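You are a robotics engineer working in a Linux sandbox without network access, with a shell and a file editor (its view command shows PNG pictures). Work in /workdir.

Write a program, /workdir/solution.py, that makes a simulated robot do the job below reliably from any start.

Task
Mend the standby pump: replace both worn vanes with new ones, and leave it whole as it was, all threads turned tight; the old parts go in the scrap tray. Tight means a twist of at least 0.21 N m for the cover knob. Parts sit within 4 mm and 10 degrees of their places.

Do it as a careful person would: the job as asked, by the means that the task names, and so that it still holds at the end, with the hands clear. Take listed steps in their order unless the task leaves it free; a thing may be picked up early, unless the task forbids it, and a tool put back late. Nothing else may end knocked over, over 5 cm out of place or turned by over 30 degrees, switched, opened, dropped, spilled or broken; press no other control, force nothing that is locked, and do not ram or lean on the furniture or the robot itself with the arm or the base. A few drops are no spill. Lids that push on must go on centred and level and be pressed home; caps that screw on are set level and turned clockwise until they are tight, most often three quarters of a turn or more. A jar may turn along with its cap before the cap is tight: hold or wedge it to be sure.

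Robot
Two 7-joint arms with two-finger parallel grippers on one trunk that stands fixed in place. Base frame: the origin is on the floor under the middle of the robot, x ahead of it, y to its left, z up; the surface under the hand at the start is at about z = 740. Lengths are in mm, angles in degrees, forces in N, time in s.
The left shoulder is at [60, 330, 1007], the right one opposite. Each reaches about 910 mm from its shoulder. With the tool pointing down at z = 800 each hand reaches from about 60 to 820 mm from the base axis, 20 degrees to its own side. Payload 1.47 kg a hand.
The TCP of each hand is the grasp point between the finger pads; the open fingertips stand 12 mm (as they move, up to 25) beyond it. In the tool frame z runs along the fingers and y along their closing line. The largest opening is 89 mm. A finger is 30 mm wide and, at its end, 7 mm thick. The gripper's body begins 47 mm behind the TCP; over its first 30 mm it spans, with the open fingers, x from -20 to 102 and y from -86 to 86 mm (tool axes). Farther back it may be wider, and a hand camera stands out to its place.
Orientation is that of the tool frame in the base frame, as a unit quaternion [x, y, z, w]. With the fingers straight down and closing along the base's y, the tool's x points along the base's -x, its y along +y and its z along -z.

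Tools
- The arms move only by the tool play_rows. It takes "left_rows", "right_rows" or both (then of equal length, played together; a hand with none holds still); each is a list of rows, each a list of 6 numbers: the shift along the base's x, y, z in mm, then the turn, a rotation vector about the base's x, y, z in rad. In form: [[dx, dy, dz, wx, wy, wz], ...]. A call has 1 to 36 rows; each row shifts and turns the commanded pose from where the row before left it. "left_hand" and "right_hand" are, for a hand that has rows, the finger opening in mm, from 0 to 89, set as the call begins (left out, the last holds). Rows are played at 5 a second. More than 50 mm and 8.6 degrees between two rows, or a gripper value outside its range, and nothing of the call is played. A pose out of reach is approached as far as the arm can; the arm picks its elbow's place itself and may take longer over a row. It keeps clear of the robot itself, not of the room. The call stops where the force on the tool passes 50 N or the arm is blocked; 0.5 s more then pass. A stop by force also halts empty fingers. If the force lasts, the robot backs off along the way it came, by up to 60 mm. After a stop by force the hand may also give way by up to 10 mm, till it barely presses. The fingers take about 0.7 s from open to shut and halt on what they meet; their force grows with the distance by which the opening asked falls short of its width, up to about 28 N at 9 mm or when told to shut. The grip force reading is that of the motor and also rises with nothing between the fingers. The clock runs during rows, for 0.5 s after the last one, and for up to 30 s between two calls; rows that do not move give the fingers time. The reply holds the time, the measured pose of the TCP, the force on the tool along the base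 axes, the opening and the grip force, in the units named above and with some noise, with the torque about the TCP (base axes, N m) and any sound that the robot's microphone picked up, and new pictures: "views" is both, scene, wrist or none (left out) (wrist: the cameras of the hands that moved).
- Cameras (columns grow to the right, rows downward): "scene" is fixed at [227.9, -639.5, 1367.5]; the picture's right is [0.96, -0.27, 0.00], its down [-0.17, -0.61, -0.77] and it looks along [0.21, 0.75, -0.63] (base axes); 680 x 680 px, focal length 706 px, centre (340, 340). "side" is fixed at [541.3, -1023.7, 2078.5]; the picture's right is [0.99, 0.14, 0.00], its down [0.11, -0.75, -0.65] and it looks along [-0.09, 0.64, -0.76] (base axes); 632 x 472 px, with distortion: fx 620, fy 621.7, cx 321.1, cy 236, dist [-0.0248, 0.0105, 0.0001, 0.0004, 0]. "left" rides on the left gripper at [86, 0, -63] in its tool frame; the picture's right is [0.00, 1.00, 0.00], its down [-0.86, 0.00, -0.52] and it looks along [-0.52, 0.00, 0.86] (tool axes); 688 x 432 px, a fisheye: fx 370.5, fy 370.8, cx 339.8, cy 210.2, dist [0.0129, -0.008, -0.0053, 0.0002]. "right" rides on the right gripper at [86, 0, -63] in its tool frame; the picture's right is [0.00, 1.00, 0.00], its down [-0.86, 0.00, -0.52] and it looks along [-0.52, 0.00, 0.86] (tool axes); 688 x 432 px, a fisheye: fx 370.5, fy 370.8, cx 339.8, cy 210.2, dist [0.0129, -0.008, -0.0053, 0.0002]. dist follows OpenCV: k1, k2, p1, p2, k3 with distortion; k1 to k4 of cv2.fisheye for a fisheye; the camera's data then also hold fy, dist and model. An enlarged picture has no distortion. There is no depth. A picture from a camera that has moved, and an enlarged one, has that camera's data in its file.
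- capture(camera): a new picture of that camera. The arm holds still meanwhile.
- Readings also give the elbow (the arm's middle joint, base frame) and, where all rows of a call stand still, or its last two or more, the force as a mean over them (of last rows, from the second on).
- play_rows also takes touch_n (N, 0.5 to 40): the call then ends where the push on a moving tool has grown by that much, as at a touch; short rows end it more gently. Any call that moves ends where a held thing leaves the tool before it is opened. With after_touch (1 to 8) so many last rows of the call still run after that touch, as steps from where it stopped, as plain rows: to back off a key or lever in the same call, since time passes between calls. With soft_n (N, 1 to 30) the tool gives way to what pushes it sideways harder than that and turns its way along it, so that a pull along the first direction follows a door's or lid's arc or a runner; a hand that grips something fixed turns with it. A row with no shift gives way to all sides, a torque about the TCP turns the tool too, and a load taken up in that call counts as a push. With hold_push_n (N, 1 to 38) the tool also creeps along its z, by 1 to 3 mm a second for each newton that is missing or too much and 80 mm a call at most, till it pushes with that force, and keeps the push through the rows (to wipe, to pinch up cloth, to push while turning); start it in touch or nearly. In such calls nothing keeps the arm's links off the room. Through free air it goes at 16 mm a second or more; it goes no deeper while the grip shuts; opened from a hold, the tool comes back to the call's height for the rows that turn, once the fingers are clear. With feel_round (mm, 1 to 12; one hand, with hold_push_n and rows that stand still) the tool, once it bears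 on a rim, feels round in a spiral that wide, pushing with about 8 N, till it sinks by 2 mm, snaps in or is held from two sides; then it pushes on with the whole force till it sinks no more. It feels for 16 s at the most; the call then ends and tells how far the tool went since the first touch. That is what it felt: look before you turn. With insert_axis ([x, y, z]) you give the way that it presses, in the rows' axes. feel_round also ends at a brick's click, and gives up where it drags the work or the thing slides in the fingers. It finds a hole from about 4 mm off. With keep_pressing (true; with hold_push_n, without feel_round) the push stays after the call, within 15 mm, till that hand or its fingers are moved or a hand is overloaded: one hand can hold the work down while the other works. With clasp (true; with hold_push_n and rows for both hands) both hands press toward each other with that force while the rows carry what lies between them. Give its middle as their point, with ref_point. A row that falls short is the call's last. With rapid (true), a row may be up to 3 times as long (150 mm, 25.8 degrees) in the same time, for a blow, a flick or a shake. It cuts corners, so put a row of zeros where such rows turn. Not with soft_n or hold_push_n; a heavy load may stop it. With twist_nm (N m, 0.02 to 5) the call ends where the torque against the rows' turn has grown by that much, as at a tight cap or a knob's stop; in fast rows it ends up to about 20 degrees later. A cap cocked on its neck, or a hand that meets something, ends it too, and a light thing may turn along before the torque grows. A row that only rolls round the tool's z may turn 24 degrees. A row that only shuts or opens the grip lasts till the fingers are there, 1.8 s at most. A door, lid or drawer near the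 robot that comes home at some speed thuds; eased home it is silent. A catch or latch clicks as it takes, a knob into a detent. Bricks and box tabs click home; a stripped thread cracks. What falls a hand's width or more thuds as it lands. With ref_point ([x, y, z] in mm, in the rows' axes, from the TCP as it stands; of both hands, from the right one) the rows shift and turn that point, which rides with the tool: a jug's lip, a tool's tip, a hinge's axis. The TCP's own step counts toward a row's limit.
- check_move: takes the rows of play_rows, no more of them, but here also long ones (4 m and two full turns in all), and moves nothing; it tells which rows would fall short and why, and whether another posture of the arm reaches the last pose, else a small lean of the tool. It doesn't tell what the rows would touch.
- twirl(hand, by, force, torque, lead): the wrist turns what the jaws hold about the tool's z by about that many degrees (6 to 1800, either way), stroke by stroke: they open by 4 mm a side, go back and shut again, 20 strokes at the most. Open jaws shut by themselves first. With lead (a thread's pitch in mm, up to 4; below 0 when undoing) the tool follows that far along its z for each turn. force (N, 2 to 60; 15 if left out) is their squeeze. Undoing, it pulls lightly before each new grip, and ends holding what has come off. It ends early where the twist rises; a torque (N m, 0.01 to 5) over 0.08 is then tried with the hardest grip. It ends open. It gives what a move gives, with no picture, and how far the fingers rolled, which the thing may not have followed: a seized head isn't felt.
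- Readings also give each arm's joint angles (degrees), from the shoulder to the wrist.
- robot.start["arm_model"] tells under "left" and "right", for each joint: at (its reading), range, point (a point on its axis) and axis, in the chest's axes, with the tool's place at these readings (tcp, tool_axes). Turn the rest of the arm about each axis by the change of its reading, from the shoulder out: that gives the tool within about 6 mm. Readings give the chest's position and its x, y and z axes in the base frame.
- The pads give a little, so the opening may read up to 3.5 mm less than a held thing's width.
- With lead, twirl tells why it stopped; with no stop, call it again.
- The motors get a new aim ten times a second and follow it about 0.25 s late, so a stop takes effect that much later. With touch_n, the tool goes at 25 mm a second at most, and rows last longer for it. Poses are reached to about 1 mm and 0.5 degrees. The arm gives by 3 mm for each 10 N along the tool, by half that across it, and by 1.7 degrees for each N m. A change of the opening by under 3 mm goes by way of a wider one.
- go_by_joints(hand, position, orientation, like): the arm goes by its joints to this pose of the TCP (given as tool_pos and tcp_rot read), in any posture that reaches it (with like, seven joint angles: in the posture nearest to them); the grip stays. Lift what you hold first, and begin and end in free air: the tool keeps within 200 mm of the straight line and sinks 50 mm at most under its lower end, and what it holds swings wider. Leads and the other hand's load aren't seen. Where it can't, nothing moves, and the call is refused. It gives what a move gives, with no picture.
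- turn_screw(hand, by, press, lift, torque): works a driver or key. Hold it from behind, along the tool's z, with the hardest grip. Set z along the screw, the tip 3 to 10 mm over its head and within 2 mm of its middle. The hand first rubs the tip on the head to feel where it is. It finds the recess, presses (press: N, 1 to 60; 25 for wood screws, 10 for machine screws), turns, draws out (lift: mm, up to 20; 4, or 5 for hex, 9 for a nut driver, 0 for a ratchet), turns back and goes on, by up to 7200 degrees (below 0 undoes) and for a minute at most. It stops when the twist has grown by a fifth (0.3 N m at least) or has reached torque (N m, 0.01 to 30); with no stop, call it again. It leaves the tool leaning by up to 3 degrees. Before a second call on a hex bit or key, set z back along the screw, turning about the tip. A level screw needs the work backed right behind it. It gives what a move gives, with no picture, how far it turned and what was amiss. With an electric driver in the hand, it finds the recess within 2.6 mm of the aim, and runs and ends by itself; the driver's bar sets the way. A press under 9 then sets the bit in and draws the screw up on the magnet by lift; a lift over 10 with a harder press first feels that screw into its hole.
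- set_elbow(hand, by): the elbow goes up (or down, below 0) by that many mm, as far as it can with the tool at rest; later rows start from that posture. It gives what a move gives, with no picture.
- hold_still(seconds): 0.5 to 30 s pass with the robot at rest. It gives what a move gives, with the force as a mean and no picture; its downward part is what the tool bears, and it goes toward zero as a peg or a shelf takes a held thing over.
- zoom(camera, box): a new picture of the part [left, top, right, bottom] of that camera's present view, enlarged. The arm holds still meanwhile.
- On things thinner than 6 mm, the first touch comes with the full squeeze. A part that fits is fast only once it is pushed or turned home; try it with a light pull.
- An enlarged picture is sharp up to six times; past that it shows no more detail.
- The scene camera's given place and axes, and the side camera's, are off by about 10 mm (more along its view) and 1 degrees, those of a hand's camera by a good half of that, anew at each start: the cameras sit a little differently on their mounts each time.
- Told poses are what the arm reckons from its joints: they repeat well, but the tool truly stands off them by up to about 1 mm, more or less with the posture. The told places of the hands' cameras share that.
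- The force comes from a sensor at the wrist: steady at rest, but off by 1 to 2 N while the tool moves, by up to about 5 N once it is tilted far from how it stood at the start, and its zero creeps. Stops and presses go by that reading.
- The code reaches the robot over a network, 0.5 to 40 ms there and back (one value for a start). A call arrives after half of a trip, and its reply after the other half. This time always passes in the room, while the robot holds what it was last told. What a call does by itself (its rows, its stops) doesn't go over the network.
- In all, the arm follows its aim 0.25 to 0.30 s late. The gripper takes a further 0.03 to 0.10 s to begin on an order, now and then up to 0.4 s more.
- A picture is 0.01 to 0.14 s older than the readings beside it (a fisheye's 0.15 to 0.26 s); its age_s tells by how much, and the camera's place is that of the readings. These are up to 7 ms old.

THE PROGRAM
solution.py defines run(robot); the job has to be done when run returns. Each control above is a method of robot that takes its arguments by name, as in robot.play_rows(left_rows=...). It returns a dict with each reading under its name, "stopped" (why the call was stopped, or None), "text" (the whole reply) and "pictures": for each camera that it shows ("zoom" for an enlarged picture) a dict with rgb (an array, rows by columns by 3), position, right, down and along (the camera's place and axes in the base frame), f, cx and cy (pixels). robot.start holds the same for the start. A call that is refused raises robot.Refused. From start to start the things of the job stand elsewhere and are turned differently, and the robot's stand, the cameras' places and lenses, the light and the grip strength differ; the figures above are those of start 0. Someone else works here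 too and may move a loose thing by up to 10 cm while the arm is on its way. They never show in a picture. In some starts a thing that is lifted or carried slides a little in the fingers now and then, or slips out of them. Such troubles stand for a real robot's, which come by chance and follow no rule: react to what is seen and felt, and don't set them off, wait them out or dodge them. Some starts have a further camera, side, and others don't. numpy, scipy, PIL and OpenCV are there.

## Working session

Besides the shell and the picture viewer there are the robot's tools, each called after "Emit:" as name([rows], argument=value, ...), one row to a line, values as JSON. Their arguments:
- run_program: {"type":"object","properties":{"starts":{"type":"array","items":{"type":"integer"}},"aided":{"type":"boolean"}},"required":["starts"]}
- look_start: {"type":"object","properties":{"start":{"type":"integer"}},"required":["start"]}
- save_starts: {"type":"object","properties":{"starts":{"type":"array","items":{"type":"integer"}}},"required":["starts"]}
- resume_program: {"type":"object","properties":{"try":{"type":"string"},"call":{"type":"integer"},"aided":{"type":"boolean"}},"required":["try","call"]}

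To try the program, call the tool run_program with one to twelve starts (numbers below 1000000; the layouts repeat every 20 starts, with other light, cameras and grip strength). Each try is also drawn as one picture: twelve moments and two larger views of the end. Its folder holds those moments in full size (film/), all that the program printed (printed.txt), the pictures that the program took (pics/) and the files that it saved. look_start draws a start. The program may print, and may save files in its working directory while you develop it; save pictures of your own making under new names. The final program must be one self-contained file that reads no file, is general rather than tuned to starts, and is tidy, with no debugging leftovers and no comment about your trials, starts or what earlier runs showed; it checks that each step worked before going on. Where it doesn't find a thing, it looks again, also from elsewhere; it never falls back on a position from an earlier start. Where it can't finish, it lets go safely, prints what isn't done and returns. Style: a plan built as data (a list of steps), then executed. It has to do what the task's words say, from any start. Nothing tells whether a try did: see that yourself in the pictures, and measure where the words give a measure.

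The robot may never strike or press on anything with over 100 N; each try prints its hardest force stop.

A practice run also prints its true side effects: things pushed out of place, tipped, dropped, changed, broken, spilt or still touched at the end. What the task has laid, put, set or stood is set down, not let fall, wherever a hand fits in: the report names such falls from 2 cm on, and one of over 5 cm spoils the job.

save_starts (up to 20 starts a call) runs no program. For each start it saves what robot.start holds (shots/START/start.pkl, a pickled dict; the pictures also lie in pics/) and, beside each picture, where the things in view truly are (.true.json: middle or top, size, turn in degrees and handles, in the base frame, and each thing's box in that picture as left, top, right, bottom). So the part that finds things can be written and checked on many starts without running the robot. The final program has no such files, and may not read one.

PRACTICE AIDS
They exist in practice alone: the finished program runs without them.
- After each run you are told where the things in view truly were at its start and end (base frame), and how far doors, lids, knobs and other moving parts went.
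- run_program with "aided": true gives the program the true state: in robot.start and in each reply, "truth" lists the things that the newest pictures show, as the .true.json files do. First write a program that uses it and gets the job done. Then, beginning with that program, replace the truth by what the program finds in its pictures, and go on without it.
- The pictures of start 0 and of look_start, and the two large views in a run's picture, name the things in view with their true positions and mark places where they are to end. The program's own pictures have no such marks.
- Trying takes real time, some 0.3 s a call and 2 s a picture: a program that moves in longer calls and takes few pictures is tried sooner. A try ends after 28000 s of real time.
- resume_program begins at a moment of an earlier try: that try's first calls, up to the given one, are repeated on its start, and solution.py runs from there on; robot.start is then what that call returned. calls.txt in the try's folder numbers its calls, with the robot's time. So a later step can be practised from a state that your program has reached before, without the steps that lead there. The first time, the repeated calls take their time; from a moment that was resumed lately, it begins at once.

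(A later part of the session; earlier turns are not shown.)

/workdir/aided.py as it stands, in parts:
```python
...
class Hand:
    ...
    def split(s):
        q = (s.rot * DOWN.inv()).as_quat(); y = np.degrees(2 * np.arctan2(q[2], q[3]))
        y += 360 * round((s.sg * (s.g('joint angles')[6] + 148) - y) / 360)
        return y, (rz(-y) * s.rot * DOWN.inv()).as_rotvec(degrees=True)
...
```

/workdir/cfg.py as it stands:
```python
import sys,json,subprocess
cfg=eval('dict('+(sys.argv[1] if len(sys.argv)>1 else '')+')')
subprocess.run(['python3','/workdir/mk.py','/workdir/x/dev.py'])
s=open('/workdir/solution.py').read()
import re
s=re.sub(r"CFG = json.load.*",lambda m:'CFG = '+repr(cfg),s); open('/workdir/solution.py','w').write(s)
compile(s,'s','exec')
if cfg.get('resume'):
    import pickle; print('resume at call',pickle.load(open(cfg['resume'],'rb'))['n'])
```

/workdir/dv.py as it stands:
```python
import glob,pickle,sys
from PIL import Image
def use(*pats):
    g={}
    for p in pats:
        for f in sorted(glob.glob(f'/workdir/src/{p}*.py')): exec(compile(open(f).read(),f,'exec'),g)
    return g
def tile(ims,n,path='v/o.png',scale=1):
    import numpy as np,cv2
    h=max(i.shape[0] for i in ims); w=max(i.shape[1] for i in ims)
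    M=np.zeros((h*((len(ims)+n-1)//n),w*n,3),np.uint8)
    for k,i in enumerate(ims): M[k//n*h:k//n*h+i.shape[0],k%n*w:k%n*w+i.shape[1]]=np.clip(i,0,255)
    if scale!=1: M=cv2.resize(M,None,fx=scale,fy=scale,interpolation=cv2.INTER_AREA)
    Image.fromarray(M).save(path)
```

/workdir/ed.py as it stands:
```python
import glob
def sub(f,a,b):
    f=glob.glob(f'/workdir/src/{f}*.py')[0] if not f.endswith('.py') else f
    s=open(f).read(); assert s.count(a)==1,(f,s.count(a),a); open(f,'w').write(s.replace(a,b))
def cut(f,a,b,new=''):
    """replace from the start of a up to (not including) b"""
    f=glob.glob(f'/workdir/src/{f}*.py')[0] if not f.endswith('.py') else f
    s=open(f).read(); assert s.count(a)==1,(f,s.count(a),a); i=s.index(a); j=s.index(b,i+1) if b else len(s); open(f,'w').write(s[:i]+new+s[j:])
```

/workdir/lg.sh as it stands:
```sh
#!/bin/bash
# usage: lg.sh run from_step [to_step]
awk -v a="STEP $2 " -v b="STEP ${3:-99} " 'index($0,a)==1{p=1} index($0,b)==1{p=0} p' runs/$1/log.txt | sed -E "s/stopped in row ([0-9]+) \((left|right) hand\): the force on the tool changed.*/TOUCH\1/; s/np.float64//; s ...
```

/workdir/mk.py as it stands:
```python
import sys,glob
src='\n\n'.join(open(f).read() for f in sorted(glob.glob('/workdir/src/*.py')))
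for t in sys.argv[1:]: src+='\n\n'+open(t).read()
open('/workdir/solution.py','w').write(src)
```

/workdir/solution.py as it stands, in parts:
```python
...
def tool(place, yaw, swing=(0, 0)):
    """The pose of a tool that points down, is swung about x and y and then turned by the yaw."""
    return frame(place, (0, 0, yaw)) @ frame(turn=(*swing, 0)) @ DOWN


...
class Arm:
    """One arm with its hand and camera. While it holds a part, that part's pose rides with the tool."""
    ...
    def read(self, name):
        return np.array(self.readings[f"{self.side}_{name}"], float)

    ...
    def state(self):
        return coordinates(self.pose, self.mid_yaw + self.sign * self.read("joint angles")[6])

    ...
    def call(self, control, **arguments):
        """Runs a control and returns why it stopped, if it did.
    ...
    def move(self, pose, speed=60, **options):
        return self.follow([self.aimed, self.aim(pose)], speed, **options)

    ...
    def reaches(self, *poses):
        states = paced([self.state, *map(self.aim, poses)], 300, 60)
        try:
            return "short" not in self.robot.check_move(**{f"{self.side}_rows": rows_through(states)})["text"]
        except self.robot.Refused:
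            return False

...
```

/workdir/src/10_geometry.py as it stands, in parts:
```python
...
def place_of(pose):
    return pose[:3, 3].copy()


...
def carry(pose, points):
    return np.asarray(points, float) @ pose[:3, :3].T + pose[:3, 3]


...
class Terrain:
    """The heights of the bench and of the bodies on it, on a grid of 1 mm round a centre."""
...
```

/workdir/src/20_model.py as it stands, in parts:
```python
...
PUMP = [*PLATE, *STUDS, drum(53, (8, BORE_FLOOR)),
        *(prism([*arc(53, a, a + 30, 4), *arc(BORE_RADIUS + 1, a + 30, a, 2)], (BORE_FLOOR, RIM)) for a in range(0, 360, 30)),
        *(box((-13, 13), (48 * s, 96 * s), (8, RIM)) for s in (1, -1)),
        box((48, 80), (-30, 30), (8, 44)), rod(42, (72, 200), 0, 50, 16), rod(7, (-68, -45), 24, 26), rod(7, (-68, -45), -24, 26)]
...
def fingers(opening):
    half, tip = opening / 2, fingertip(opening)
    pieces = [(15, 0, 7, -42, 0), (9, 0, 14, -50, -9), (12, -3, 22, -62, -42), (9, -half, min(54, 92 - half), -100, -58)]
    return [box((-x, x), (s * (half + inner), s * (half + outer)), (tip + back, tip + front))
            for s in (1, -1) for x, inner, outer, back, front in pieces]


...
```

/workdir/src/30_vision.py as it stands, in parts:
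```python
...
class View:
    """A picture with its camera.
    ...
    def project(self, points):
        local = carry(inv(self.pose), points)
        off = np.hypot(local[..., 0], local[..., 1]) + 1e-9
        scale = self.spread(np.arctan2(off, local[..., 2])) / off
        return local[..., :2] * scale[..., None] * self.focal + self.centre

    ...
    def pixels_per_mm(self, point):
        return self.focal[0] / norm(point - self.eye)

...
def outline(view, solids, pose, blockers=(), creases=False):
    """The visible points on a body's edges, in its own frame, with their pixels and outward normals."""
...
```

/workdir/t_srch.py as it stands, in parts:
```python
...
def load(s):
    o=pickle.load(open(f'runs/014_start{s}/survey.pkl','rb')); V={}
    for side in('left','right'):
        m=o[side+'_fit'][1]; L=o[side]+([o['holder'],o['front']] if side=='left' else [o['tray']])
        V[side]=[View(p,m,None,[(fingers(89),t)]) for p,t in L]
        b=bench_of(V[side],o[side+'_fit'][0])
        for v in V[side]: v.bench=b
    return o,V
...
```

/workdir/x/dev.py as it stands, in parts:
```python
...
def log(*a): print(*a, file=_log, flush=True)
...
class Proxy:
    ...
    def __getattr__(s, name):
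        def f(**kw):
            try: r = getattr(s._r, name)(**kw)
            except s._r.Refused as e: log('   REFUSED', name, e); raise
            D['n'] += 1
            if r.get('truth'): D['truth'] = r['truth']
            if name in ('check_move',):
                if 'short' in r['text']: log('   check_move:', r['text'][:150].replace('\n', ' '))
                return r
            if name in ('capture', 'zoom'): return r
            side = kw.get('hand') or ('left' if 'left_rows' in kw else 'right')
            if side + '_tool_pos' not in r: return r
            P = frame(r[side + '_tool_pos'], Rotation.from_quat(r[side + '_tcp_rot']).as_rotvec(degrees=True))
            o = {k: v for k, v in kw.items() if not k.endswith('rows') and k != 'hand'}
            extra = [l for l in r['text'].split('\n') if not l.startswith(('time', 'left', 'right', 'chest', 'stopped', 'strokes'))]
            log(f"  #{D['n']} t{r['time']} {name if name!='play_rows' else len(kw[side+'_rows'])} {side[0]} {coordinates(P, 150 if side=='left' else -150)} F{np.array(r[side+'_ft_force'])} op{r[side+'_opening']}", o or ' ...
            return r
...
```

View /workdir/runs/018_start12/film.png

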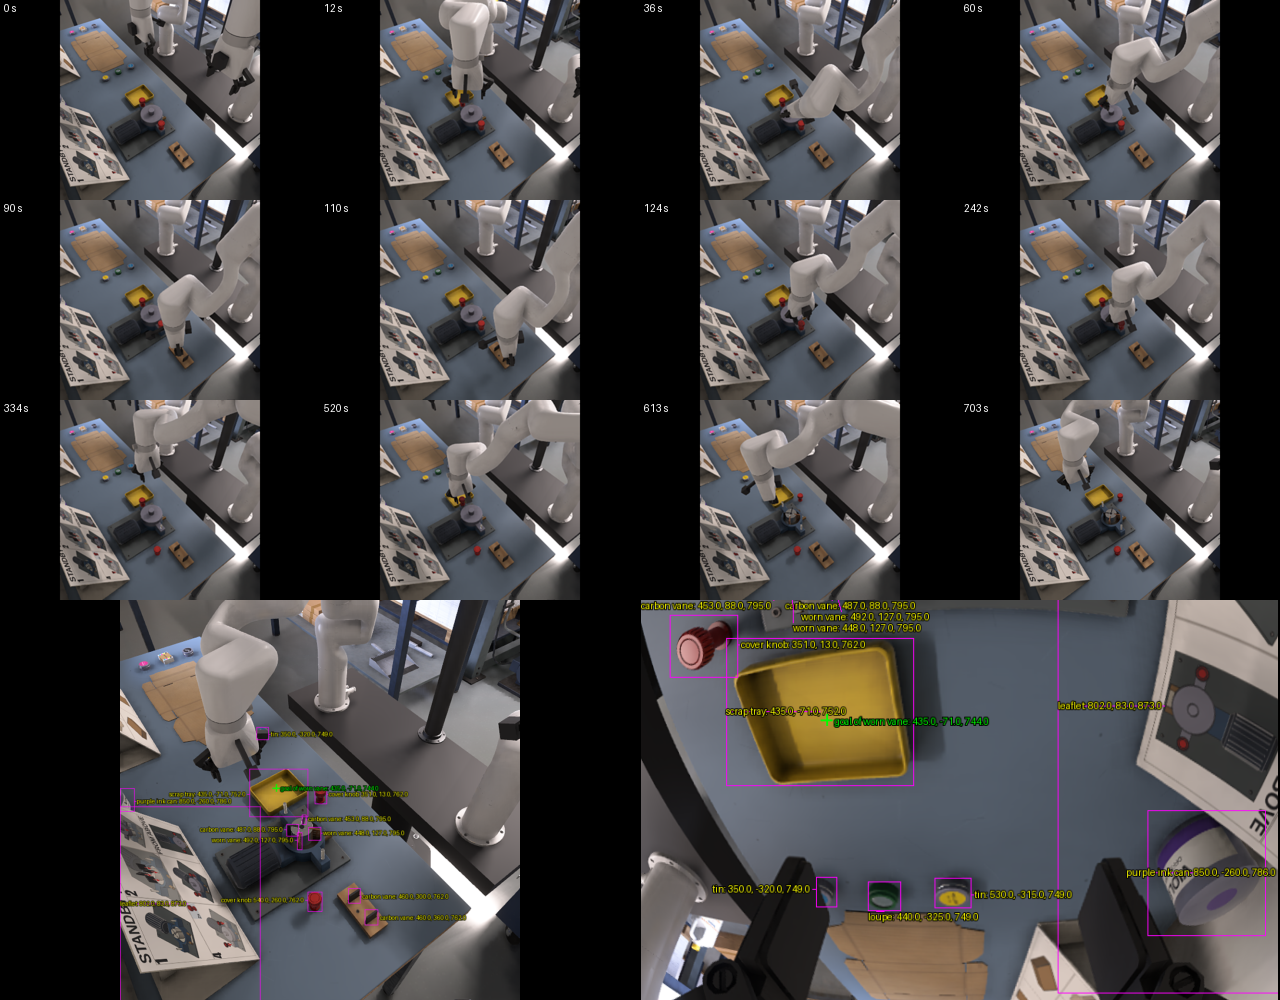

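```bash
cd /workdir && W=200 ./lg.sh 018_start2 7 | grep -v -E "^ #.* (twirl|3|25) l" | head -48; echo; ./lg.sh 018_start5 10 | head -24; grep -h -E "refit|polish|search" runs/018_start*/log.txt | awk '{print $1,$3,$5}' | sort | awk '{k=$1" "$2; a[k]=a[k]" "$3} END{for(k in a)print k,a[k]}'
```

```text
STEP 7 choose a place for the right knob call 93 real 446s
 #95 t327.2 15 l [373. -76.8 981.9 260. -0.1 0.1] F[-0.1 -0.1 -0.4] op46.4 
STEP 8 unscrew the right knob call 96 real 453s
 #97 t333.7 28 l [422. -72.5 890.8 80. 0 0.2] F[0. -0.1 -0.4] op47.5 {'left_hand': 48} 
 refit [10] KNOB_KIND sup 0.62 at [420.4 -72.4 824.2] tilt 0.2 yaw -0.2 | err [0.4 -0.4 0.2] true tilt 0 yaw -90.0
 #100 t338.2 12 l [420.2 -71.8 854.5 79.6 0 0.2] F[-0.1 -0.2 -0.4] op47.5 {'touch_n': 3} 
 #110 t513.0 7 l [420.7 -71.5 893. 260.5 -0.7 -0.3] F[0.3 0.1 -1.4] op31.9 {'touch_n': 12} 
STEP 9 set the right knob aside call 110 real 649s
 check_move: left hand would fall short: row 1 (row 1: joint 1, 7 at its end (1 is at the shoulder); short by 27.0 mm and 0.0 degrees; another posture of the arm r
 check_move: left hand would fall short: row 1 (row 1: joint 1 at its end (1 is at the shoulder); short by 24.0 mm and 6.0 degrees; another posture of the arm reac
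 check_move: left hand would fall short: row 2 (row 2: joint 1 at its end (1 is at the shoulder); short by 38.0 mm and 12.0 degrees; another posture of the arm rea
 check_move: left hand would fall short: row 2 (row 2: joint 1 at its end (1 is at the shoulder); short by 40.0 mm and 18.0 degrees; another posture of the arm rea
 check_move: left hand would fall short: row 3 (row 3: joint 1 at its end (1 is at the shoulder); short by 50.0 mm and 25.0 degrees; another posture of the arm rea
 check_move: left hand would fall short: row 1 (row 1: joint 1, 7 at its end (1 is at the shoulder); short by 76.0 mm and 17.0 degrees; another posture of the arm 
 check_move: left hand would fall short: row 3 (row 3: joint 1 at its end (1 is at the shoulder); short by 50.0 mm and 31.0 degrees; another posture of the arm rea
 check_move: left hand would fall short: row 4 (row 4: joint 1 at its end (1 is at the shoulder); short by 56.0 mm and 35.0 degrees; another posture of the arm rea
 check_move: left hand would fall short: row 4 (row 4: joint 1 at its end (1 is at the shoulder); short by 52.0 mm and 38.0 degrees; another posture of the arm rea
 check_move: left hand would fall short: row 5 (row 5: joint 1 at its end (1 is at the shoulder); short by 54.0 mm and 43.0 degrees; another posture of the arm rea
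 check_move: left hand would fall short: row 5 (row 5: joint 1 at its end (1 is at the shoulder); short by 56.0 mm and 40.0 degrees; another posture of the arm rea
 plan_move right knob 24x12 -> NONE
 #123 t517.1 12 l [431.6 -13.2 982.3 260. -0.6 -0.2] F[0.2 0.4 -1.1] op31.9 
 check_move: left hand would fall short: row 2 (row 2: joint 1, 7 at its end (1 is at the shoulder); short by 7.0 mm and 0.0 degrees; another posture of the arm re
 plan_move right knob 1080x312 -> left w32 o47 c0 pick [431.6 -13.2 982.3 260. -0.6 -0.2] place [288.3 -83.6 792. 230. 0 0]
 #127 t523.0 23 l [287.9 -83.9 820.3 230.1 0.2 0.1] F[0.5 0.2 -1.1] op31.2 
 refit [11] KNOB_KIND sup 0.20 at [289.6 -82.7 788.2] tilt 0.8 yaw 150.4 | err [2.6 1.3 3.2] true tilt 1 yaw -129.0
 #130 t526.9 14 l [287.7 -84.1 797.8 230. 0.2 -0.1] F[0.3 0.2 -0.6] op31.2 {'touch_n': 3} TOUCH10
 #131 t528.5 4 l [288. -83.4 797.7 230. 0.3 -0.1] F[0.4 0.2 -1.] op47.1 {'left_hand': 47} 
 #132 t530.3 6 l [287.6 -83.6 833. 230. 0.2 -0.1] F[0.2 -0.2 -1.1] op47.1 
 refit [12] KNOB_KIND sup 0.55 at [290.5 -83.3 766.7] tilt 1.4 yaw 150.4 | err [3.5 1.7 4.7] true tilt 0 yaw -129.0
 check_move: left hand would fall short: row 2 (row 2: joint 1 at its end (1 is at the shoulder); short by 20.0 mm and 6.0 degrees; another posture of the arm reac
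 check_move: left hand would fall short: row 3 (row 3: joint 1 at its end (1 is at the shoulder); short by 18.0 mm and 3.0 degrees; another posture of the arm reac
 check_move: left hand would fall short: row 2 (row 2: joint 1 at its end (1 is at the shoulder); short by 19.0 mm and 4.0 degrees; another posture of the arm reac
 check_move: left hand would fall short: row 3 (row 3: joint 1 at its end (1 is at the shoulder); short by 20.0 mm and 4.0 degrees; another posture of the arm reac
 check_move: left hand would fall short: row 2 (row 2: joint 1 at its end (1 is at the shoulder); short by 20.0 mm and 3.0 degrees; another posture of the arm reac
 check_move: left hand would fall short: row 3 (row 3: joint 1 at its end (1 is at the shoulder); short by 19.0 mm and 5.0 degrees; another posture of the arm reac
 check_move: left hand would fall short: row 3 (row 3: joint 1 at its end (1 is at the shoulder); short by 19.0 mm and 4.0 degrees; another posture of the arm reac
 check_move: left hand would fall short: row 2 (row 2: joint 1 at its end (1 is at the shoulder); short by 19.0 mm and 8.0 degrees; another posture of the arm reac
 check_move: left hand would fall short: row 3 (row 3: joint 1 at its end (1 is at the shoulder); short by 18.0 mm and 6.0 degrees; another posture of the arm reac
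 check_move: left hand would fall short: row 3 (row 3: joint 1 at its end (1 is at the shoulder); short by 19.0 mm and 5.0 degrees; another posture of the arm reac
 check_move: left hand would fall short: row 2 (row 2: joint 1 at its end (1 is at the shoulder); short by 20.0 mm and 7.0 degrees; another posture of the arm reac
 check_move: left hand would fall short: row 3 (row 3: joint 1 at its end (1 is at the shoulder); short by 20.0 mm and 5.0 degrees; another posture of the arm reac
 check_move: left hand would fall short: row 2 (row 2: joint 1 at its end (1 is at the shoulder); short by 18.0 mm and 1.0 degrees; another posture of the arm reac
 check_move: left hand would fall short: row 3 (row 3: joint 1 at its end (1 is at the shoulder); short by 18.0 mm and 2.0 degrees; another posture of the arm reac
 check_move: left hand would fall short: row 3 (row 3: joint 1 at its end (1 is at the shoulder); short by 18.0 mm and 7.0 degrees; another posture of the arm reac
 check_move: left hand would fall short: row 2 (row 2: joint 1 at its end (1 is at the shoulder); short by 18.0 mm and 3.0 degrees; another posture of the arm reac
 check_move: left hand would fall short: row 2 (row 2: joint 1 at its end (1 is at the shoulder); short by 19.0 mm and 6.0 degrees; another posture of the arm reac
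 check_move: left hand would fall short: row 3 (row 3: joint 1 at its end (1 is at the shoulder); short by 18.0 mm and 6.0 degrees; another posture of the arm reac
 check_move: left hand would fall short: row 1 (row 1: joint 1 at its end (1 is at the shoulder); short by 21.0 mm and 4.0 degrees; another posture of the arm reac

STEP 10 choose a place for the cover call 132 real 687s
 #134 t526.2 11 l [285.5 64.2 976.6 260.2 0.1 -0.2] F[0.1 0.7 -0.6] op47.3 
STEP 11 set the cover aside call 135 real 693s
 plan_move cover 2x0 -> NONE
 #137 t529.2 7 l [430.9 66.9 976.5 260.2 0. -0.2] F[0.1 0.8 -0.5] op47.3 
 plan_move cover 1138x6 -> left w28 o43 c0 pick [420.9 10.3 856. 180.7 0. 0.] place [276.9 58.3 806. 180.7 0 0]
 #141 t533.3 15 l [420.2 9.6 891.2 180.6 0.1 -0.1] F[0.3 0.7 -0.5] op43.2 {'left_hand': 43} 
 refit [13] COVER_KIND sup 0.67 at [420.5 9.8 821.4] tilt 0.3 yaw 0.8 | err [0.5 -0.2 0.4] true tilt 0 yaw -90.0
 #143 t534.8 3 l [421.1 9.9 892.4 180.6 0.1 -0.1] F[0.4 0.8 -0.5] op43.2 
 #144 t537.5 11 l [420.8 9.4 856.1 180.6 0.1 -0.1] F[0.3 0.7 -0.3] op43.2 {'touch_n': 3} 
 #145 t539.1 4 l [420.8 9.5 856.1 180.6 0.1 -0.1] F[-0.3 1.4 0.2] op27.9 {'left_hand': 0} 
 #146 t542.2 12 l [421. 9.2 906.3 180.6 0.1 -0.1] F[0.2 0.7 -4.8] op27.9 {'touch_n': 12} 
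 #147 t546.4 17 l [276.8 58.4 834.4 180.6 0.1 -0.2] F[0.1 0.8 -5.] op27.5 
 refit [14] COVER_KIND sup 0.06 at [275.6 58.8 800.] tilt 1.2 yaw -0.5 | err [-7.4 0.8 0] true tilt 24 yaw -97.0
 #149 t547.6 3 l [277.6 57.7 834.7 180.6 -0.1 0.2] F[0. 0.9 -5.] op27.5 
 #150 t549.4 14 l [277.6 58.4 823.1 180.6 -0.1 0.2] F[0.2 0.8 -5.] op27.5 {'touch_n': 3} TOUCH6
 #151 t550.7 3 l [277.9 58.2 823.3 180.6 -0.1 0.2] F[0.2 1. -5.1] op27.5 {'touch_n': 12} 
TROUBLE something is in the way under the cover
 plan_move cover 2x0 -> NONE
 #153 t555.0 16 l [334.4 59.3 976.6 180.6 -0.1 0.2] F[0.3 1. -4.8] op27.5 
 plan_move cover 1136x0 -> NONE
 #156 t562.8 33 l [649.7 233. 1111.4 180.6 -0.1 0.2] F[0.4 0.9 -5.] op27.5 
 plan_move cover 1136x0 -> NONE
 #159 t569.9 30 l [339.6 209.7 977.1 180.7 0 -0.1] F[0.1 0.6 -4.9] op27.5 
search HOLDER_KIND  0.33 0.38 0.51
polish HOLDER_KIND  0.43 0.46 0.50
search COVER_KIND  0.00 0.00 0.00 0.05 0.12 0.38 0.40 0.59
refit KNOB_KIND  0.00 0.20 0.48 0.51 0.51 0.55 0.55 0.56 0.57 0.58 0.62 0.62 0.65 0.66 0.66 0.69 0.70 0.71 0.73
refit COVER_KIND  0.06 0.67 0.67
polish NEW_VANE  0.62 0.67 0.67 0.71 0.71 0.75
polish COVER_KIND  0.02 0.02 0.02 0.03 0.03 0.03 0.03 0.03 0.05 0.05
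polish TRAY_KIND  0.52 0.57 0.66
search TRAY_KIND  0.44 0.45 0.53
polish KNOB_KIND  0.00 0.00 0.02 0.03
search KNOB_KIND  0.66 0.67
```

```bash
cd /workdir && for s in 2 5 12; do stat -c '%y %n' runs/018_start$s/{state0,state11}.pkl runs/018_start$s/film.png | cut -c12-19,36-; done; grep -m2 -h check_move runs/018_start2/log.txt; python3 - <<'EOF'
import pickle,json,glob
s=pickle.load(open('shots/0/start.pkl','rb'))
for j in s['arm_model']['left']['joints'] if isinstance(s['arm_model']['left'],dict) and 'joints' in s['arm_model']['left'] else [s['arm_model']['left']]: print(j)
P=[]
for i in range(20):
    t=json.load(open(glob.glob(f'shots/{i}/pics/*scene.true.json')[0]))['things']
    c=[x for x in t if x['name']=='pump cover']; tr=[x for x in t if x['name']=='scrap tray' and 'centre' in x]
    P.append((i,c and tuple(map(int,c[0]['centre'][:2])),tr and tuple(map(int,tr[0]['centre'][:2]))))
print(P)
EOF
cat > x/reach.py <<'EOF'
def run(robot):
    f=open('log.txt','w')
    for side in('left','right'):
        a=Arm(robot,side); a.move(tool(a.home,a.state[3]),150)
    a=Arm(robot,'left')
    for elbow in (0,-120):
        a.move(tool((420,30,950),150),150)
        if elbow: a.call('set_elbow',hand='left',by=elbow)
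        print('joints',a.read('joint angles'),a.read('elbow'),file=f)
        for z in(800,950):
            print('z',z,'y=',list(range(50,-351,-50)),file=f)
            for x in range(250,651,80):
                print(x,''.join('#' if a.reaches(tool((x,y,z),150)) else '.' for y in range(50,-351,-50)),file=f,flush=True)
    a.move(tool((420,-150,900),150),150); print('joints',a.read('joint angles'),a.read('elbow'),a.state,file=f)
    a.move(tool((420,200,900),30),150); a.move(tool((420,30,950),150),150); print('joints',a.read('joint angles'),a.read('elbow'),a.state,file=f,flush=True)
EOF
cp solution.py /tmp/sol_018.py; python3 mk.py x/reach.py
```

```text
13:12:06 runs/018_start2/state0.pkl
00:00:00 runs/018_start2/film.png
13:12:03 runs/018_start5/state0.pkl
13:23:36 runs/018_start5/state11.pkl
00:00:00 runs/018_start5/film.png
13:12:05 runs/018_start12/state0.pkl
13:24:02 runs/018_start12/state11.pkl
00:00:00 runs/018_start12/film.png
   check_move: left hand would fall short: row 1 (row 1: joint 1, 7 at its end (1 is at the shoulder); short by 27.0 mm and 0.0 degrees; another posture of the arm r
   check_move: left hand would fall short: row 1 (row 1: joint 1 at its end (1 is at the shoulder); short by 24.0 mm and 6.0 degrees; another posture of the arm reac
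{'at': [39.07, -16.87, -14.48, 118.44, -4.27, 77.94, -153.89], 'range': [[-175.0, 175.0], [-116.0, 118.0], [-175.0, 175.0], [-3.0, 181.0], [-175.0, 175.0], [-95.0, 178.0], [-175.0, 175.0]], 'point': [[60.0, 330.0, 0.0], [60.0, 330.0, 0.0], [-6.0, 383.6, 280.4], [40.0, 363.1, 295.1], [357.9, 214.0, 299.3], [357.9, 214.0, 299.3], [426.2, 180.6, 202.3]], 'axis': [[0.0, 0.0, -1.0], [0.6303, 0.7764, 0.0], [0.2253, -0.1829, -0.957], [0.4244, 0.9026, -0.0726], [-0.8785, 0.4299, 0.2086], [0.4396, 0.8982, 0.0003], [-0.0004, -0.0001, 1.0]], 'slides': [False, False, False, False, False, False, False], 'tcp': [426.3, 180.6, 52.5], 'tool_axes': [[-1.0, -0.0006, -0.0004], [-0.0006, 1.0, 0.0001], [0.0004, 0.0001, -1.0]]}
[(0, (420, 10), (296, -188)), (1, (420, 10), (388, -236)), (2, (420, 10), (469, -253)), (3, (420, 10), (522, -213)), (4, (420, 10), (454, -204)), (5, (420, 10), (478, -217)), (6, (470, 110), (379, -132)), (7, (420, -40), (527, -305)), (8, (420, 10), (432, -197)), (9, (420, 10), (519, -258)), (10, (420, 10), (460, -261)), (11, (420, 110), (436, -86)), (12, (470, 110), (435, -71)), (13, (420, 10), (328, -215)), (14, (420, -90), (536, -324)), (15, (420, 10), (333, -216)), (16, (420, 60), (476, -207)), (17, (420, 10), (441, -212)), (18, (420, 10), (474, -275)), (19, (420, -90), (414, -367))]stat: cannot statx 'runs/018_start2/state11.pkl': No such file or directory
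```

Emit:
run_program(starts=[0], aided=true)

```text
start 0: the program ran to its end; ended at 28 s after 224 calls; force stops 0; side effects: none; picture: runs/019_start0/film.png
truly, at the start (base frame, mm): pump cover middle [420.0, 10.0, 821.0], turned -90.0 degrees; carbon vane middle [410.0, 260.0, 762.0], turned 0.0 degrees; carbon vane middle [410.0, 200.0, 762.0], turned 0.0 degrees; cover knob middle [420.0, 92.0, 824.0], turned -90.0 degrees; cover knob middle [420.0, -72.0, 824.0], turned -90.0 degrees; scrap tray top [296.0, -188.0, 744.0], turned -91.0 degrees; scrap tray middle [296.0, -188.0, 752.0], turned -91.0 degrees; leaflet middle [734.0, -35.0, 873.0], turned -90.0 degrees; loupe middle [390.0, -425.0, 749.0], turned -90.0 degrees; tin middle [300.0, -420.0, 749.0], turned -115.0 degrees
truly, at the end (base frame, mm): pump cover middle [420.0, 10.0, 821.0], turned -90.0 degrees; carbon vane middle [410.0, 260.0, 762.0], turned 0.0 degrees; carbon vane middle [410.0, 200.0, 762.0], turned 0.0 degrees; cover knob middle [420.0, 92.0, 824.0], turned -90.0 degrees; cover knob middle [420.0, -72.0, 824.0], turned -90.0 degrees; scrap tray top [296.0, -188.0, 744.0], turned -91.0 degrees; scrap tray middle [296.0, -188.0, 752.0], turned -91.0 degrees; leaflet middle [734.0, -35.0, 873.0], turned -90.0 degrees; tin middle [300.0, -420.0, 749.0], turned -115.0 degrees; loupe middle [390.0, -425.0, 749.0], turned -90.0 degrees; tin middle [480.0, -415.0, 749.0], turned -81.0 degrees
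```

```bash
cd /workdir && cat $(ls -d runs/* | tail -1)/log.txt
```

```text
joints [  7.3 -55.6  -4.  161.5  -3.3  74.  -24.1] [-150.   361.1 1216. ]
z 800 y= [50, 0, -50, -100, -150, -200, -250, -300, -350]
250 #########
330 ########.
410 ########.
490 #######..
570 #####....
650 ###......
z 950 y= [50, 0, -50, -100, -150, -200, -250, -300, -350]
250 ########.
330 ########.
410 #######..
490 ######...
570 ####.....
650 ##.......
joints [-37.8  54.3 100.9 114.8 -53.2  83.7  48.6] [ 274.9  430.9 1185.9]
z 800 y= [50, 0, -50, -100, -150, -200, -250, -300, -350]
250 #########
330 ########.
410 ########.
490 #######..
570 #####....
650 ###......
z 950 y= [50, 0, -50, -100, -150, -200, -250, -300, -350]
250 ########.
330 ########.
410 #######..
490 ######...
570 ####.....
650 ##.......
joints [  3.8  58.3  78.1  85.9 -57.3  82.1  53.9] [ 310.9  262.  1152.1] [ 4.20700000e+02 -1.49500000e+02  8.99100000e+02  1.49982173e+02
 -1.10669181e-01 -2.96721716e-02]
joints [-38.9  47.9  98.8 115.1 -48.5  79.7  45.4] [ 257.1  422.9 1210.1] [ 4.20000000e+02  2.96000000e+01  9.51100000e+02  1.49871532e+02
 -3.91376372e-01  1.31909181e-01]
```

```bash
cd /workdir
python3 - <<'EOF'
from ed import *
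d='/workdir/x/dev.py'
sub(d,'''op{r[side+'_opening']}", o or''','''op{r[side+'_opening']}" + (f" J{np.round(r[side+'_joint angles']).astype(int)}" if len(kw.get(side+'_rows','x'*9))>8 else ''), o or''')
EOF
python3 cfg.py "tries=1,until=11,skip=[5,6,8,9]"
cat > show.py <<'EOF'
from dv import *
g=use('00','10','2','30'); globals().update(g)
import time
np.set_printoptions(precision=1,suppress=True,linewidth=200)
from t_srch import draw
def getview(run,i):
    p,m,b,t,op,tr=pickle.load(open(f'runs/{run}/view{i}.pkl','rb')); v=View(p,m,b,[(fingers(op),t)]); v.truth=tr; v.tool=t; return v
def getfit(run,i):
    f=pickle.load(open(f'runs/{run}/fit{i}.pkl','rb')); f['kname']=f['kind']; f['kind']=g[f['kind']]; f['views']=[getview(run,k) for k in f['views']]
    f['bodies']=[(PUMP if n=='PUMP' else g[n].shell,p) for n,p in f['bodies']]; f['terrain']=Terrain(place_of(f['bodies'][0][1]),f['bodies']); return f
def pic(f,v,pose=None,half=230):
    pose=f['pose'] if pose is None else pose; k=f['kind']
    c=v.project(carry(pose,k.middle)); r=0.75*k.size*v.pixels_per_mm(carry(pose,k.middle)); z=half/r
    M=np.array([[z,0,half-z*c[0]],[0,z,half-z*c[1]]]); im=cv2.warpAffine((255*(v.picture['rgb']/255.)**.65).astype(np.uint8),M,(2*half,2*half),flags=cv2.INTER_CUBIC)
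    _,px,_=outline(v,k.solids,pose,f['bodies'],False)
    for u in (px-c)*z+half: cv2.circle(im,(int(round(u[0]*16)),int(round(u[1]*16))),18,(0,255,0),-1,cv2.LINE_AA,4)
    return im
if __name__=='__main__':
    ims=[]
    for a in sys.argv[1:]:
        run,ids=a.split(':')
        for i in ids.split(','):
            f=getfit(run,int(i)); ims+=[pic(f,v) for v in f['views'][:3]]
    tile(ims,3 if len(ims)!=4 else 4,scale=1 if len(ims)<7 else .75)
EOF
python3 show.py 018_start2:11,12,8 018_start5:14,13,11
```

```text
(no output)
```

View /workdir/v/o.png

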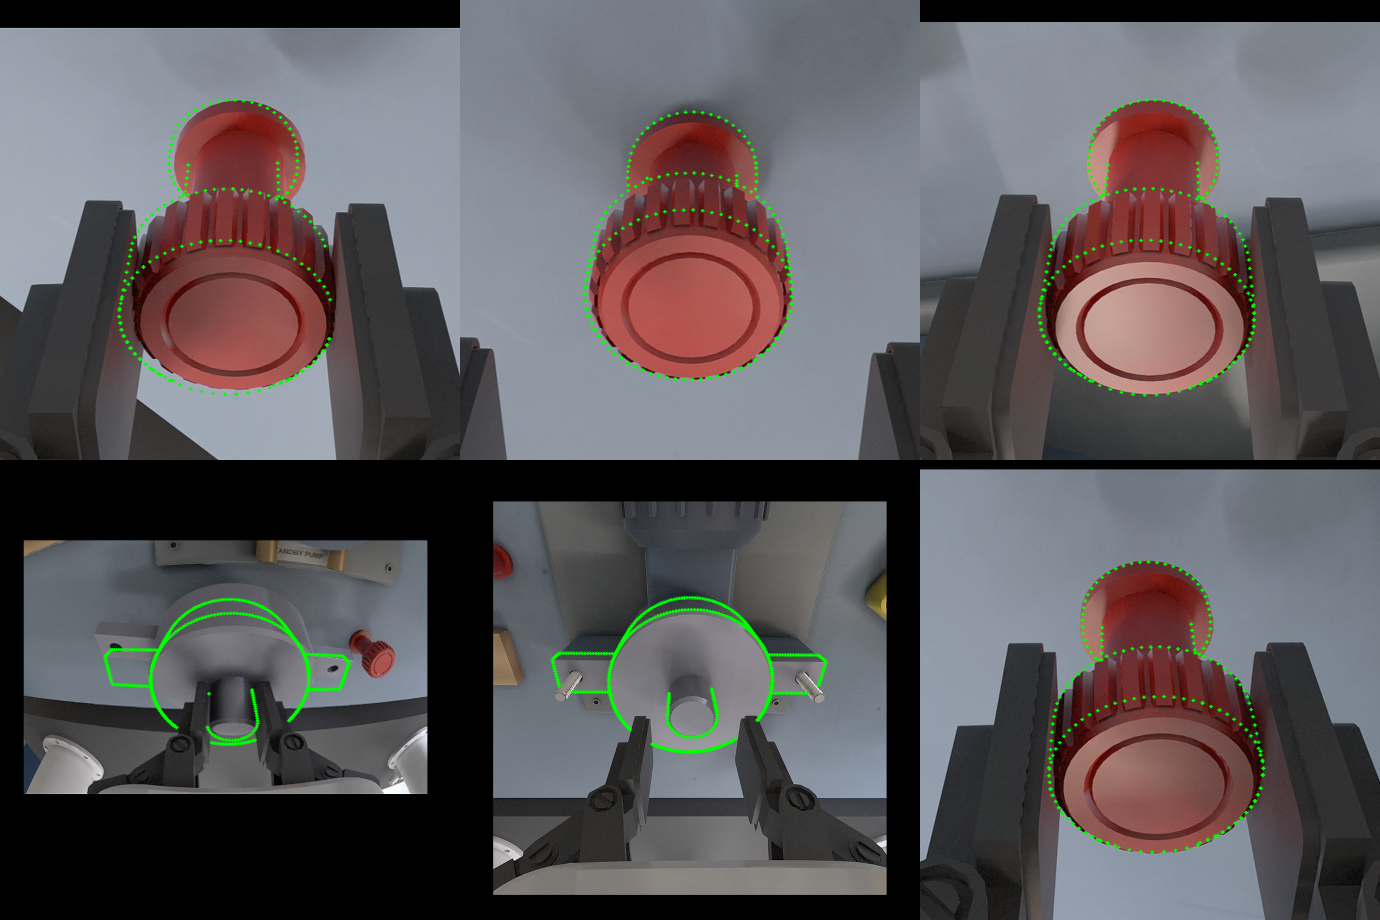

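Emit:
run_program(starts=[2,14], aided=true)

```text
start 2: the program ran to its end; ended at 134 s after 77 calls; force stops 0; side effects: none; picture: runs/020_start2/film.png
truly, at the start (base frame, mm): pump cover middle [420.0, 10.0, 821.0], turned -90.0 degrees; carbon vane middle [410.0, 260.0, 762.0], turned 0.0 degrees; carbon vane middle [410.0, 200.0, 762.0], turned 0.0 degrees; cover knob middle [420.0, 92.0, 824.0], turned -90.0 degrees; cover knob middle [420.0, -72.0, 824.0], turned -90.0 degrees; scrap tray top [469.0, -253.0, 744.0], turned -88.0 degrees; scrap tray middle [469.0, -253.0, 752.0], turned -88.0 degrees
truly, at the end (base frame, mm): pump cover middle [420.0, 10.0, 821.0], turned -90.0 degrees; carbon vane middle [410.0, 260.0, 762.0], turned 0.0 degrees; carbon vane middle [410.0, 200.0, 762.0], turned 0.0 degrees; cover knob middle [420.0, 92.0, 824.0], turned -90.0 degrees; cover knob middle [420.0, -72.0, 824.0], turned -90.0 degrees; scrap tray top [469.0, -253.0, 744.0], turned -88.0 degrees; tin middle [300.0, -420.0, 749.0], turned -115.0 degrees; loupe middle [390.0, -425.0, 749.0], turned -90.0 degrees; tin middle [480.0, -415.0, 749.0], turned -81.0 degrees; scrap tray middle [469.0, -253.0, 752.0], turned -88.0 degrees
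done

start 14: the program ran to its end; ended at 133 s after 77 calls; force stops 0; side effects: none; picture: runs/020_start14/film.png
truly, at the start (base frame, mm): pump cover middle [420.0, -90.0, 821.0], turned -90.0 degrees; carbon vane middle [410.0, 160.0, 762.0], turned 0.0 degrees; carbon vane middle [410.0, 100.0, 762.0], turned 0.0 degrees; cover knob middle [420.0, -8.0, 824.0], turned -90.0 degrees; cover knob middle [420.0, -172.0, 824.0], turned -90.0 degrees; scrap tray top [536.0, -324.0, 744.0], turned -123.0 degrees; scrap tray middle [536.0, -324.0, 752.0], turned -123.0 degrees; leaflet middle [747.0, -95.0, 873.0], turned -92.0 degrees
truly, at the end (base frame, mm): pump cover middle [420.0, -90.0, 821.0], turned -90.0 degrees; carbon vane middle [410.0, 160.0, 762.0], turned 0.0 degrees; carbon vane middle [410.0, 100.0, 762.0], turned 0.0 degrees; cover knob middle [420.0, -8.0, 824.0], turned -90.0 degrees; cover knob middle [420.0, -172.0, 824.0], turned -90.0 degrees; scrap tray top [536.0, -324.0, 744.0], turned -123.0 degrees; leaflet middle [747.0, -95.0, 873.0], turned -92.0 degrees; tin middle [300.0, -520.0, 749.0], turned -115.0 degrees; loupe middle [390.0, -525.0, 749.0], turned -90.0 degrees; tin middle [480.0, -515.0, 749.0], turned -81.0 degrees; scrap tray middle [536.0, -324.0, 752.0], turned -123.0 degrees
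trouble choose a place for the right knob the left hand cannot get a view of [ 361. -235.  740.]
FAILED choose a place for the right knob
```

```bash
cd /workdir && for s in 2 14; do ./lg.sh 020_start$s 0 | grep -E " l \[.* J|check_move" | sed -E 's/F\[[^]]*\] op[0-9.]+//' | cut -c1-120; echo; done
```

```text
 #5 t3.2 10 l [280.2 469.9 1086.1 0.2 -0.1 0.]  J[48 -69 -37 129 -37 111 -161] 
 #19 t33.2 20 l [407.8 2.5 967.5 29.9 -0.2 -0.3]  J[70 2 -27 115 1 63 -107] 
 #21 t36.5 13 l [431.9 83.6 959.5 80. -0.1 35.]  J[62 -10 -41 133 35 53 -100] 
 #23 t40.3 16 l [453.9 -32.8 1053.6 129.8 0.1 0.]  J[59 12 -19 89 4 80 -10] 
 #25 t43.3 12 l [425.6 8.9 949.4 179.7 0.1 0.]  J[61 4 -20 115 2 61 40] 
 #27 t46.6 13 l [367.3 -44.8 964.1 224.9 -0.1 35.2]  J[74 11 -9 107 -32 77 121] 
 #29 t50.0 14 l [420.9 64.3 973.4 270. 0.2 -12.]  J[60 -10 -27 128 6 54 120] 
 #31 t65.7 18 l [279.6 469.7 1086.9 270. 0.1 -0.1]  J[33 -60 -34 130 -30 103 97] 
 #43 t95.4 16 l [413.2 263.5 889.4 265.2 -0.1 -8.1]  J[62 -26 -54 146 -16 50 106] 
 #46 t99.5 17 l [436.1 212.3 889.6 149.8 0. -8.1]  J[106 -27 -82 130 -31 66 12] 
 #49 t103.6 17 l [380.6 212.2 890. 35. -0.1 -7.9]  J[98 -58 -65 148 -61 76 -75] 
 #55 t109.7 17 l [412.7 196.7 858. 150.3 -0.1 -8.]  J[110 -31 -84 136 -36 62 20] 
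 #58 t113.8 17 l [410.8 203.4 857.4 265.1 0.1 -8.]  J[76 -19 -61 148 -13 41 112] 
 #64 t120.0 17 l [413.6 258.4 857.7 150. 0.3 -8.1]  J[98 -38 -80 138 -42 66 16] 
 #67 t124.0 17 l [407.2 260.1 858. 35. -0.3 -7.8]  J[93 -61 -73 148 -69 75 -81] 
 #70 t127.3 10 l [442.9 122.2 982.7 39.7 0.2 -0.2]  J[122 -49 -72 118 -46 84 -75] 
 #73 t131.6 12 l [316.2 -173.4 982.3 39.9 0.1 0.2]  J[96 22 -40 91 15 72 -87] 

 #5 t4.0 14 l [279.4 470.2 1055.1 0. -0.1 -0.1]  J[35 -64 -37 136 -33 101 -170] 
 #19 t34.0 22 l [410.2 -94.7 961.6 29.7 0 -0.1]  J[59 16 -10 98 3 66 -102] 
 #21 t37.2 13 l [433. -15.6 952.3 80.4 0.1 35.1]  J[46 1 -14 125 45 49 -97] 
 #23 t41.0 16 l [452.9 -129.2 1047.7 129.9 0.3 0]  J[59 28 -14 67 6 86 -4] 
 #25 t43.9 12 l [421.6 -90.2 943.9 180. 0. 0]  J[66 18 -19 99 6 64 45] 
 #27 t47.1 13 l [367. -143.1 957.1 224.9 -0.2 35.1]  J[90 32 -28 83 -18 81 114] 
 #29 t50.5 14 l [419.8 -41.7 968.1 270. 0. -11.9]  J[75 4 -33 115 14 54 125] 
 #31 t65.7 21 l [279.5 469.6 1055.6 269.8 0.1 -0.1]  J[39 -67 -38 135 -35 103 103] 
 #43 t101.2 18 l [413.8 158.7 883.3 265.2 0. -8.]  J[85 -20 -62 143 -14 45 119] 
 #46 t105.3 17 l [436.7 116.7 883.9 150.1 0.2 -8.3]  J[133 -32 -95 122 -33 68 25] 
 #49 t109.3 17 l [388.2 115.3 883.1 35. -0.3 -8.]  J[122 -53 -75 138 -62 76 -63] 
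 #55 t115.2 17 l [409.4 101.2 851.8 149.9 -0.1 -7.7]  J[135 -35 -96 128 -38 63 32] 
 #58 t119.2 17 l [410.5 97.9 852.2 265. 0. -8.1]  J[113 -9 -83 140 -3 37 118] 
 #64 t125.3 17 l [409.6 161.5 852.3 150. -0.1 -8.]  J[120 -37 -88 133 -41 65 28] 
 #67 t129.3 17 l [412.1 161.3 852.3 35. -0.1 -8.]  J[116 -57 -80 140 -69 74 -68] 
 #70 t132.3 10 l [448.4 24.7 977. 39.8 0 -0.4]  J[146 -50 -82 106 -50 86 -67] 
 check_move: left hand would fall short: row 1, 2 (row 1: joint 1 at its end (1 is at the shoulder); short by 5.0 mm and
 check_move: left hand would fall short: row 2 (row 2: joint 1 at its end (1 is at the shoulder); short by 162.0 mm and 
 check_move: left hand would fall short: row 1, 2 (row 1: joint 1 at its end (1 is at the shoulder); short by 12.0 mm an
 check_move: left hand would fall short: row 3, 4 (row 3: joint 1 at its end (1 is at the shoulder); short by 12.0 mm an
 check_move: left hand would fall short: row 2, 3 (row 2: joint 1 at its end (1 is at the shoulder); short by 22.0 mm an
 check_move: left hand would fall short: row 1, 2 (row 1: joint 1 at its end (1 is at the shoulder); short by 21.0 mm an
```

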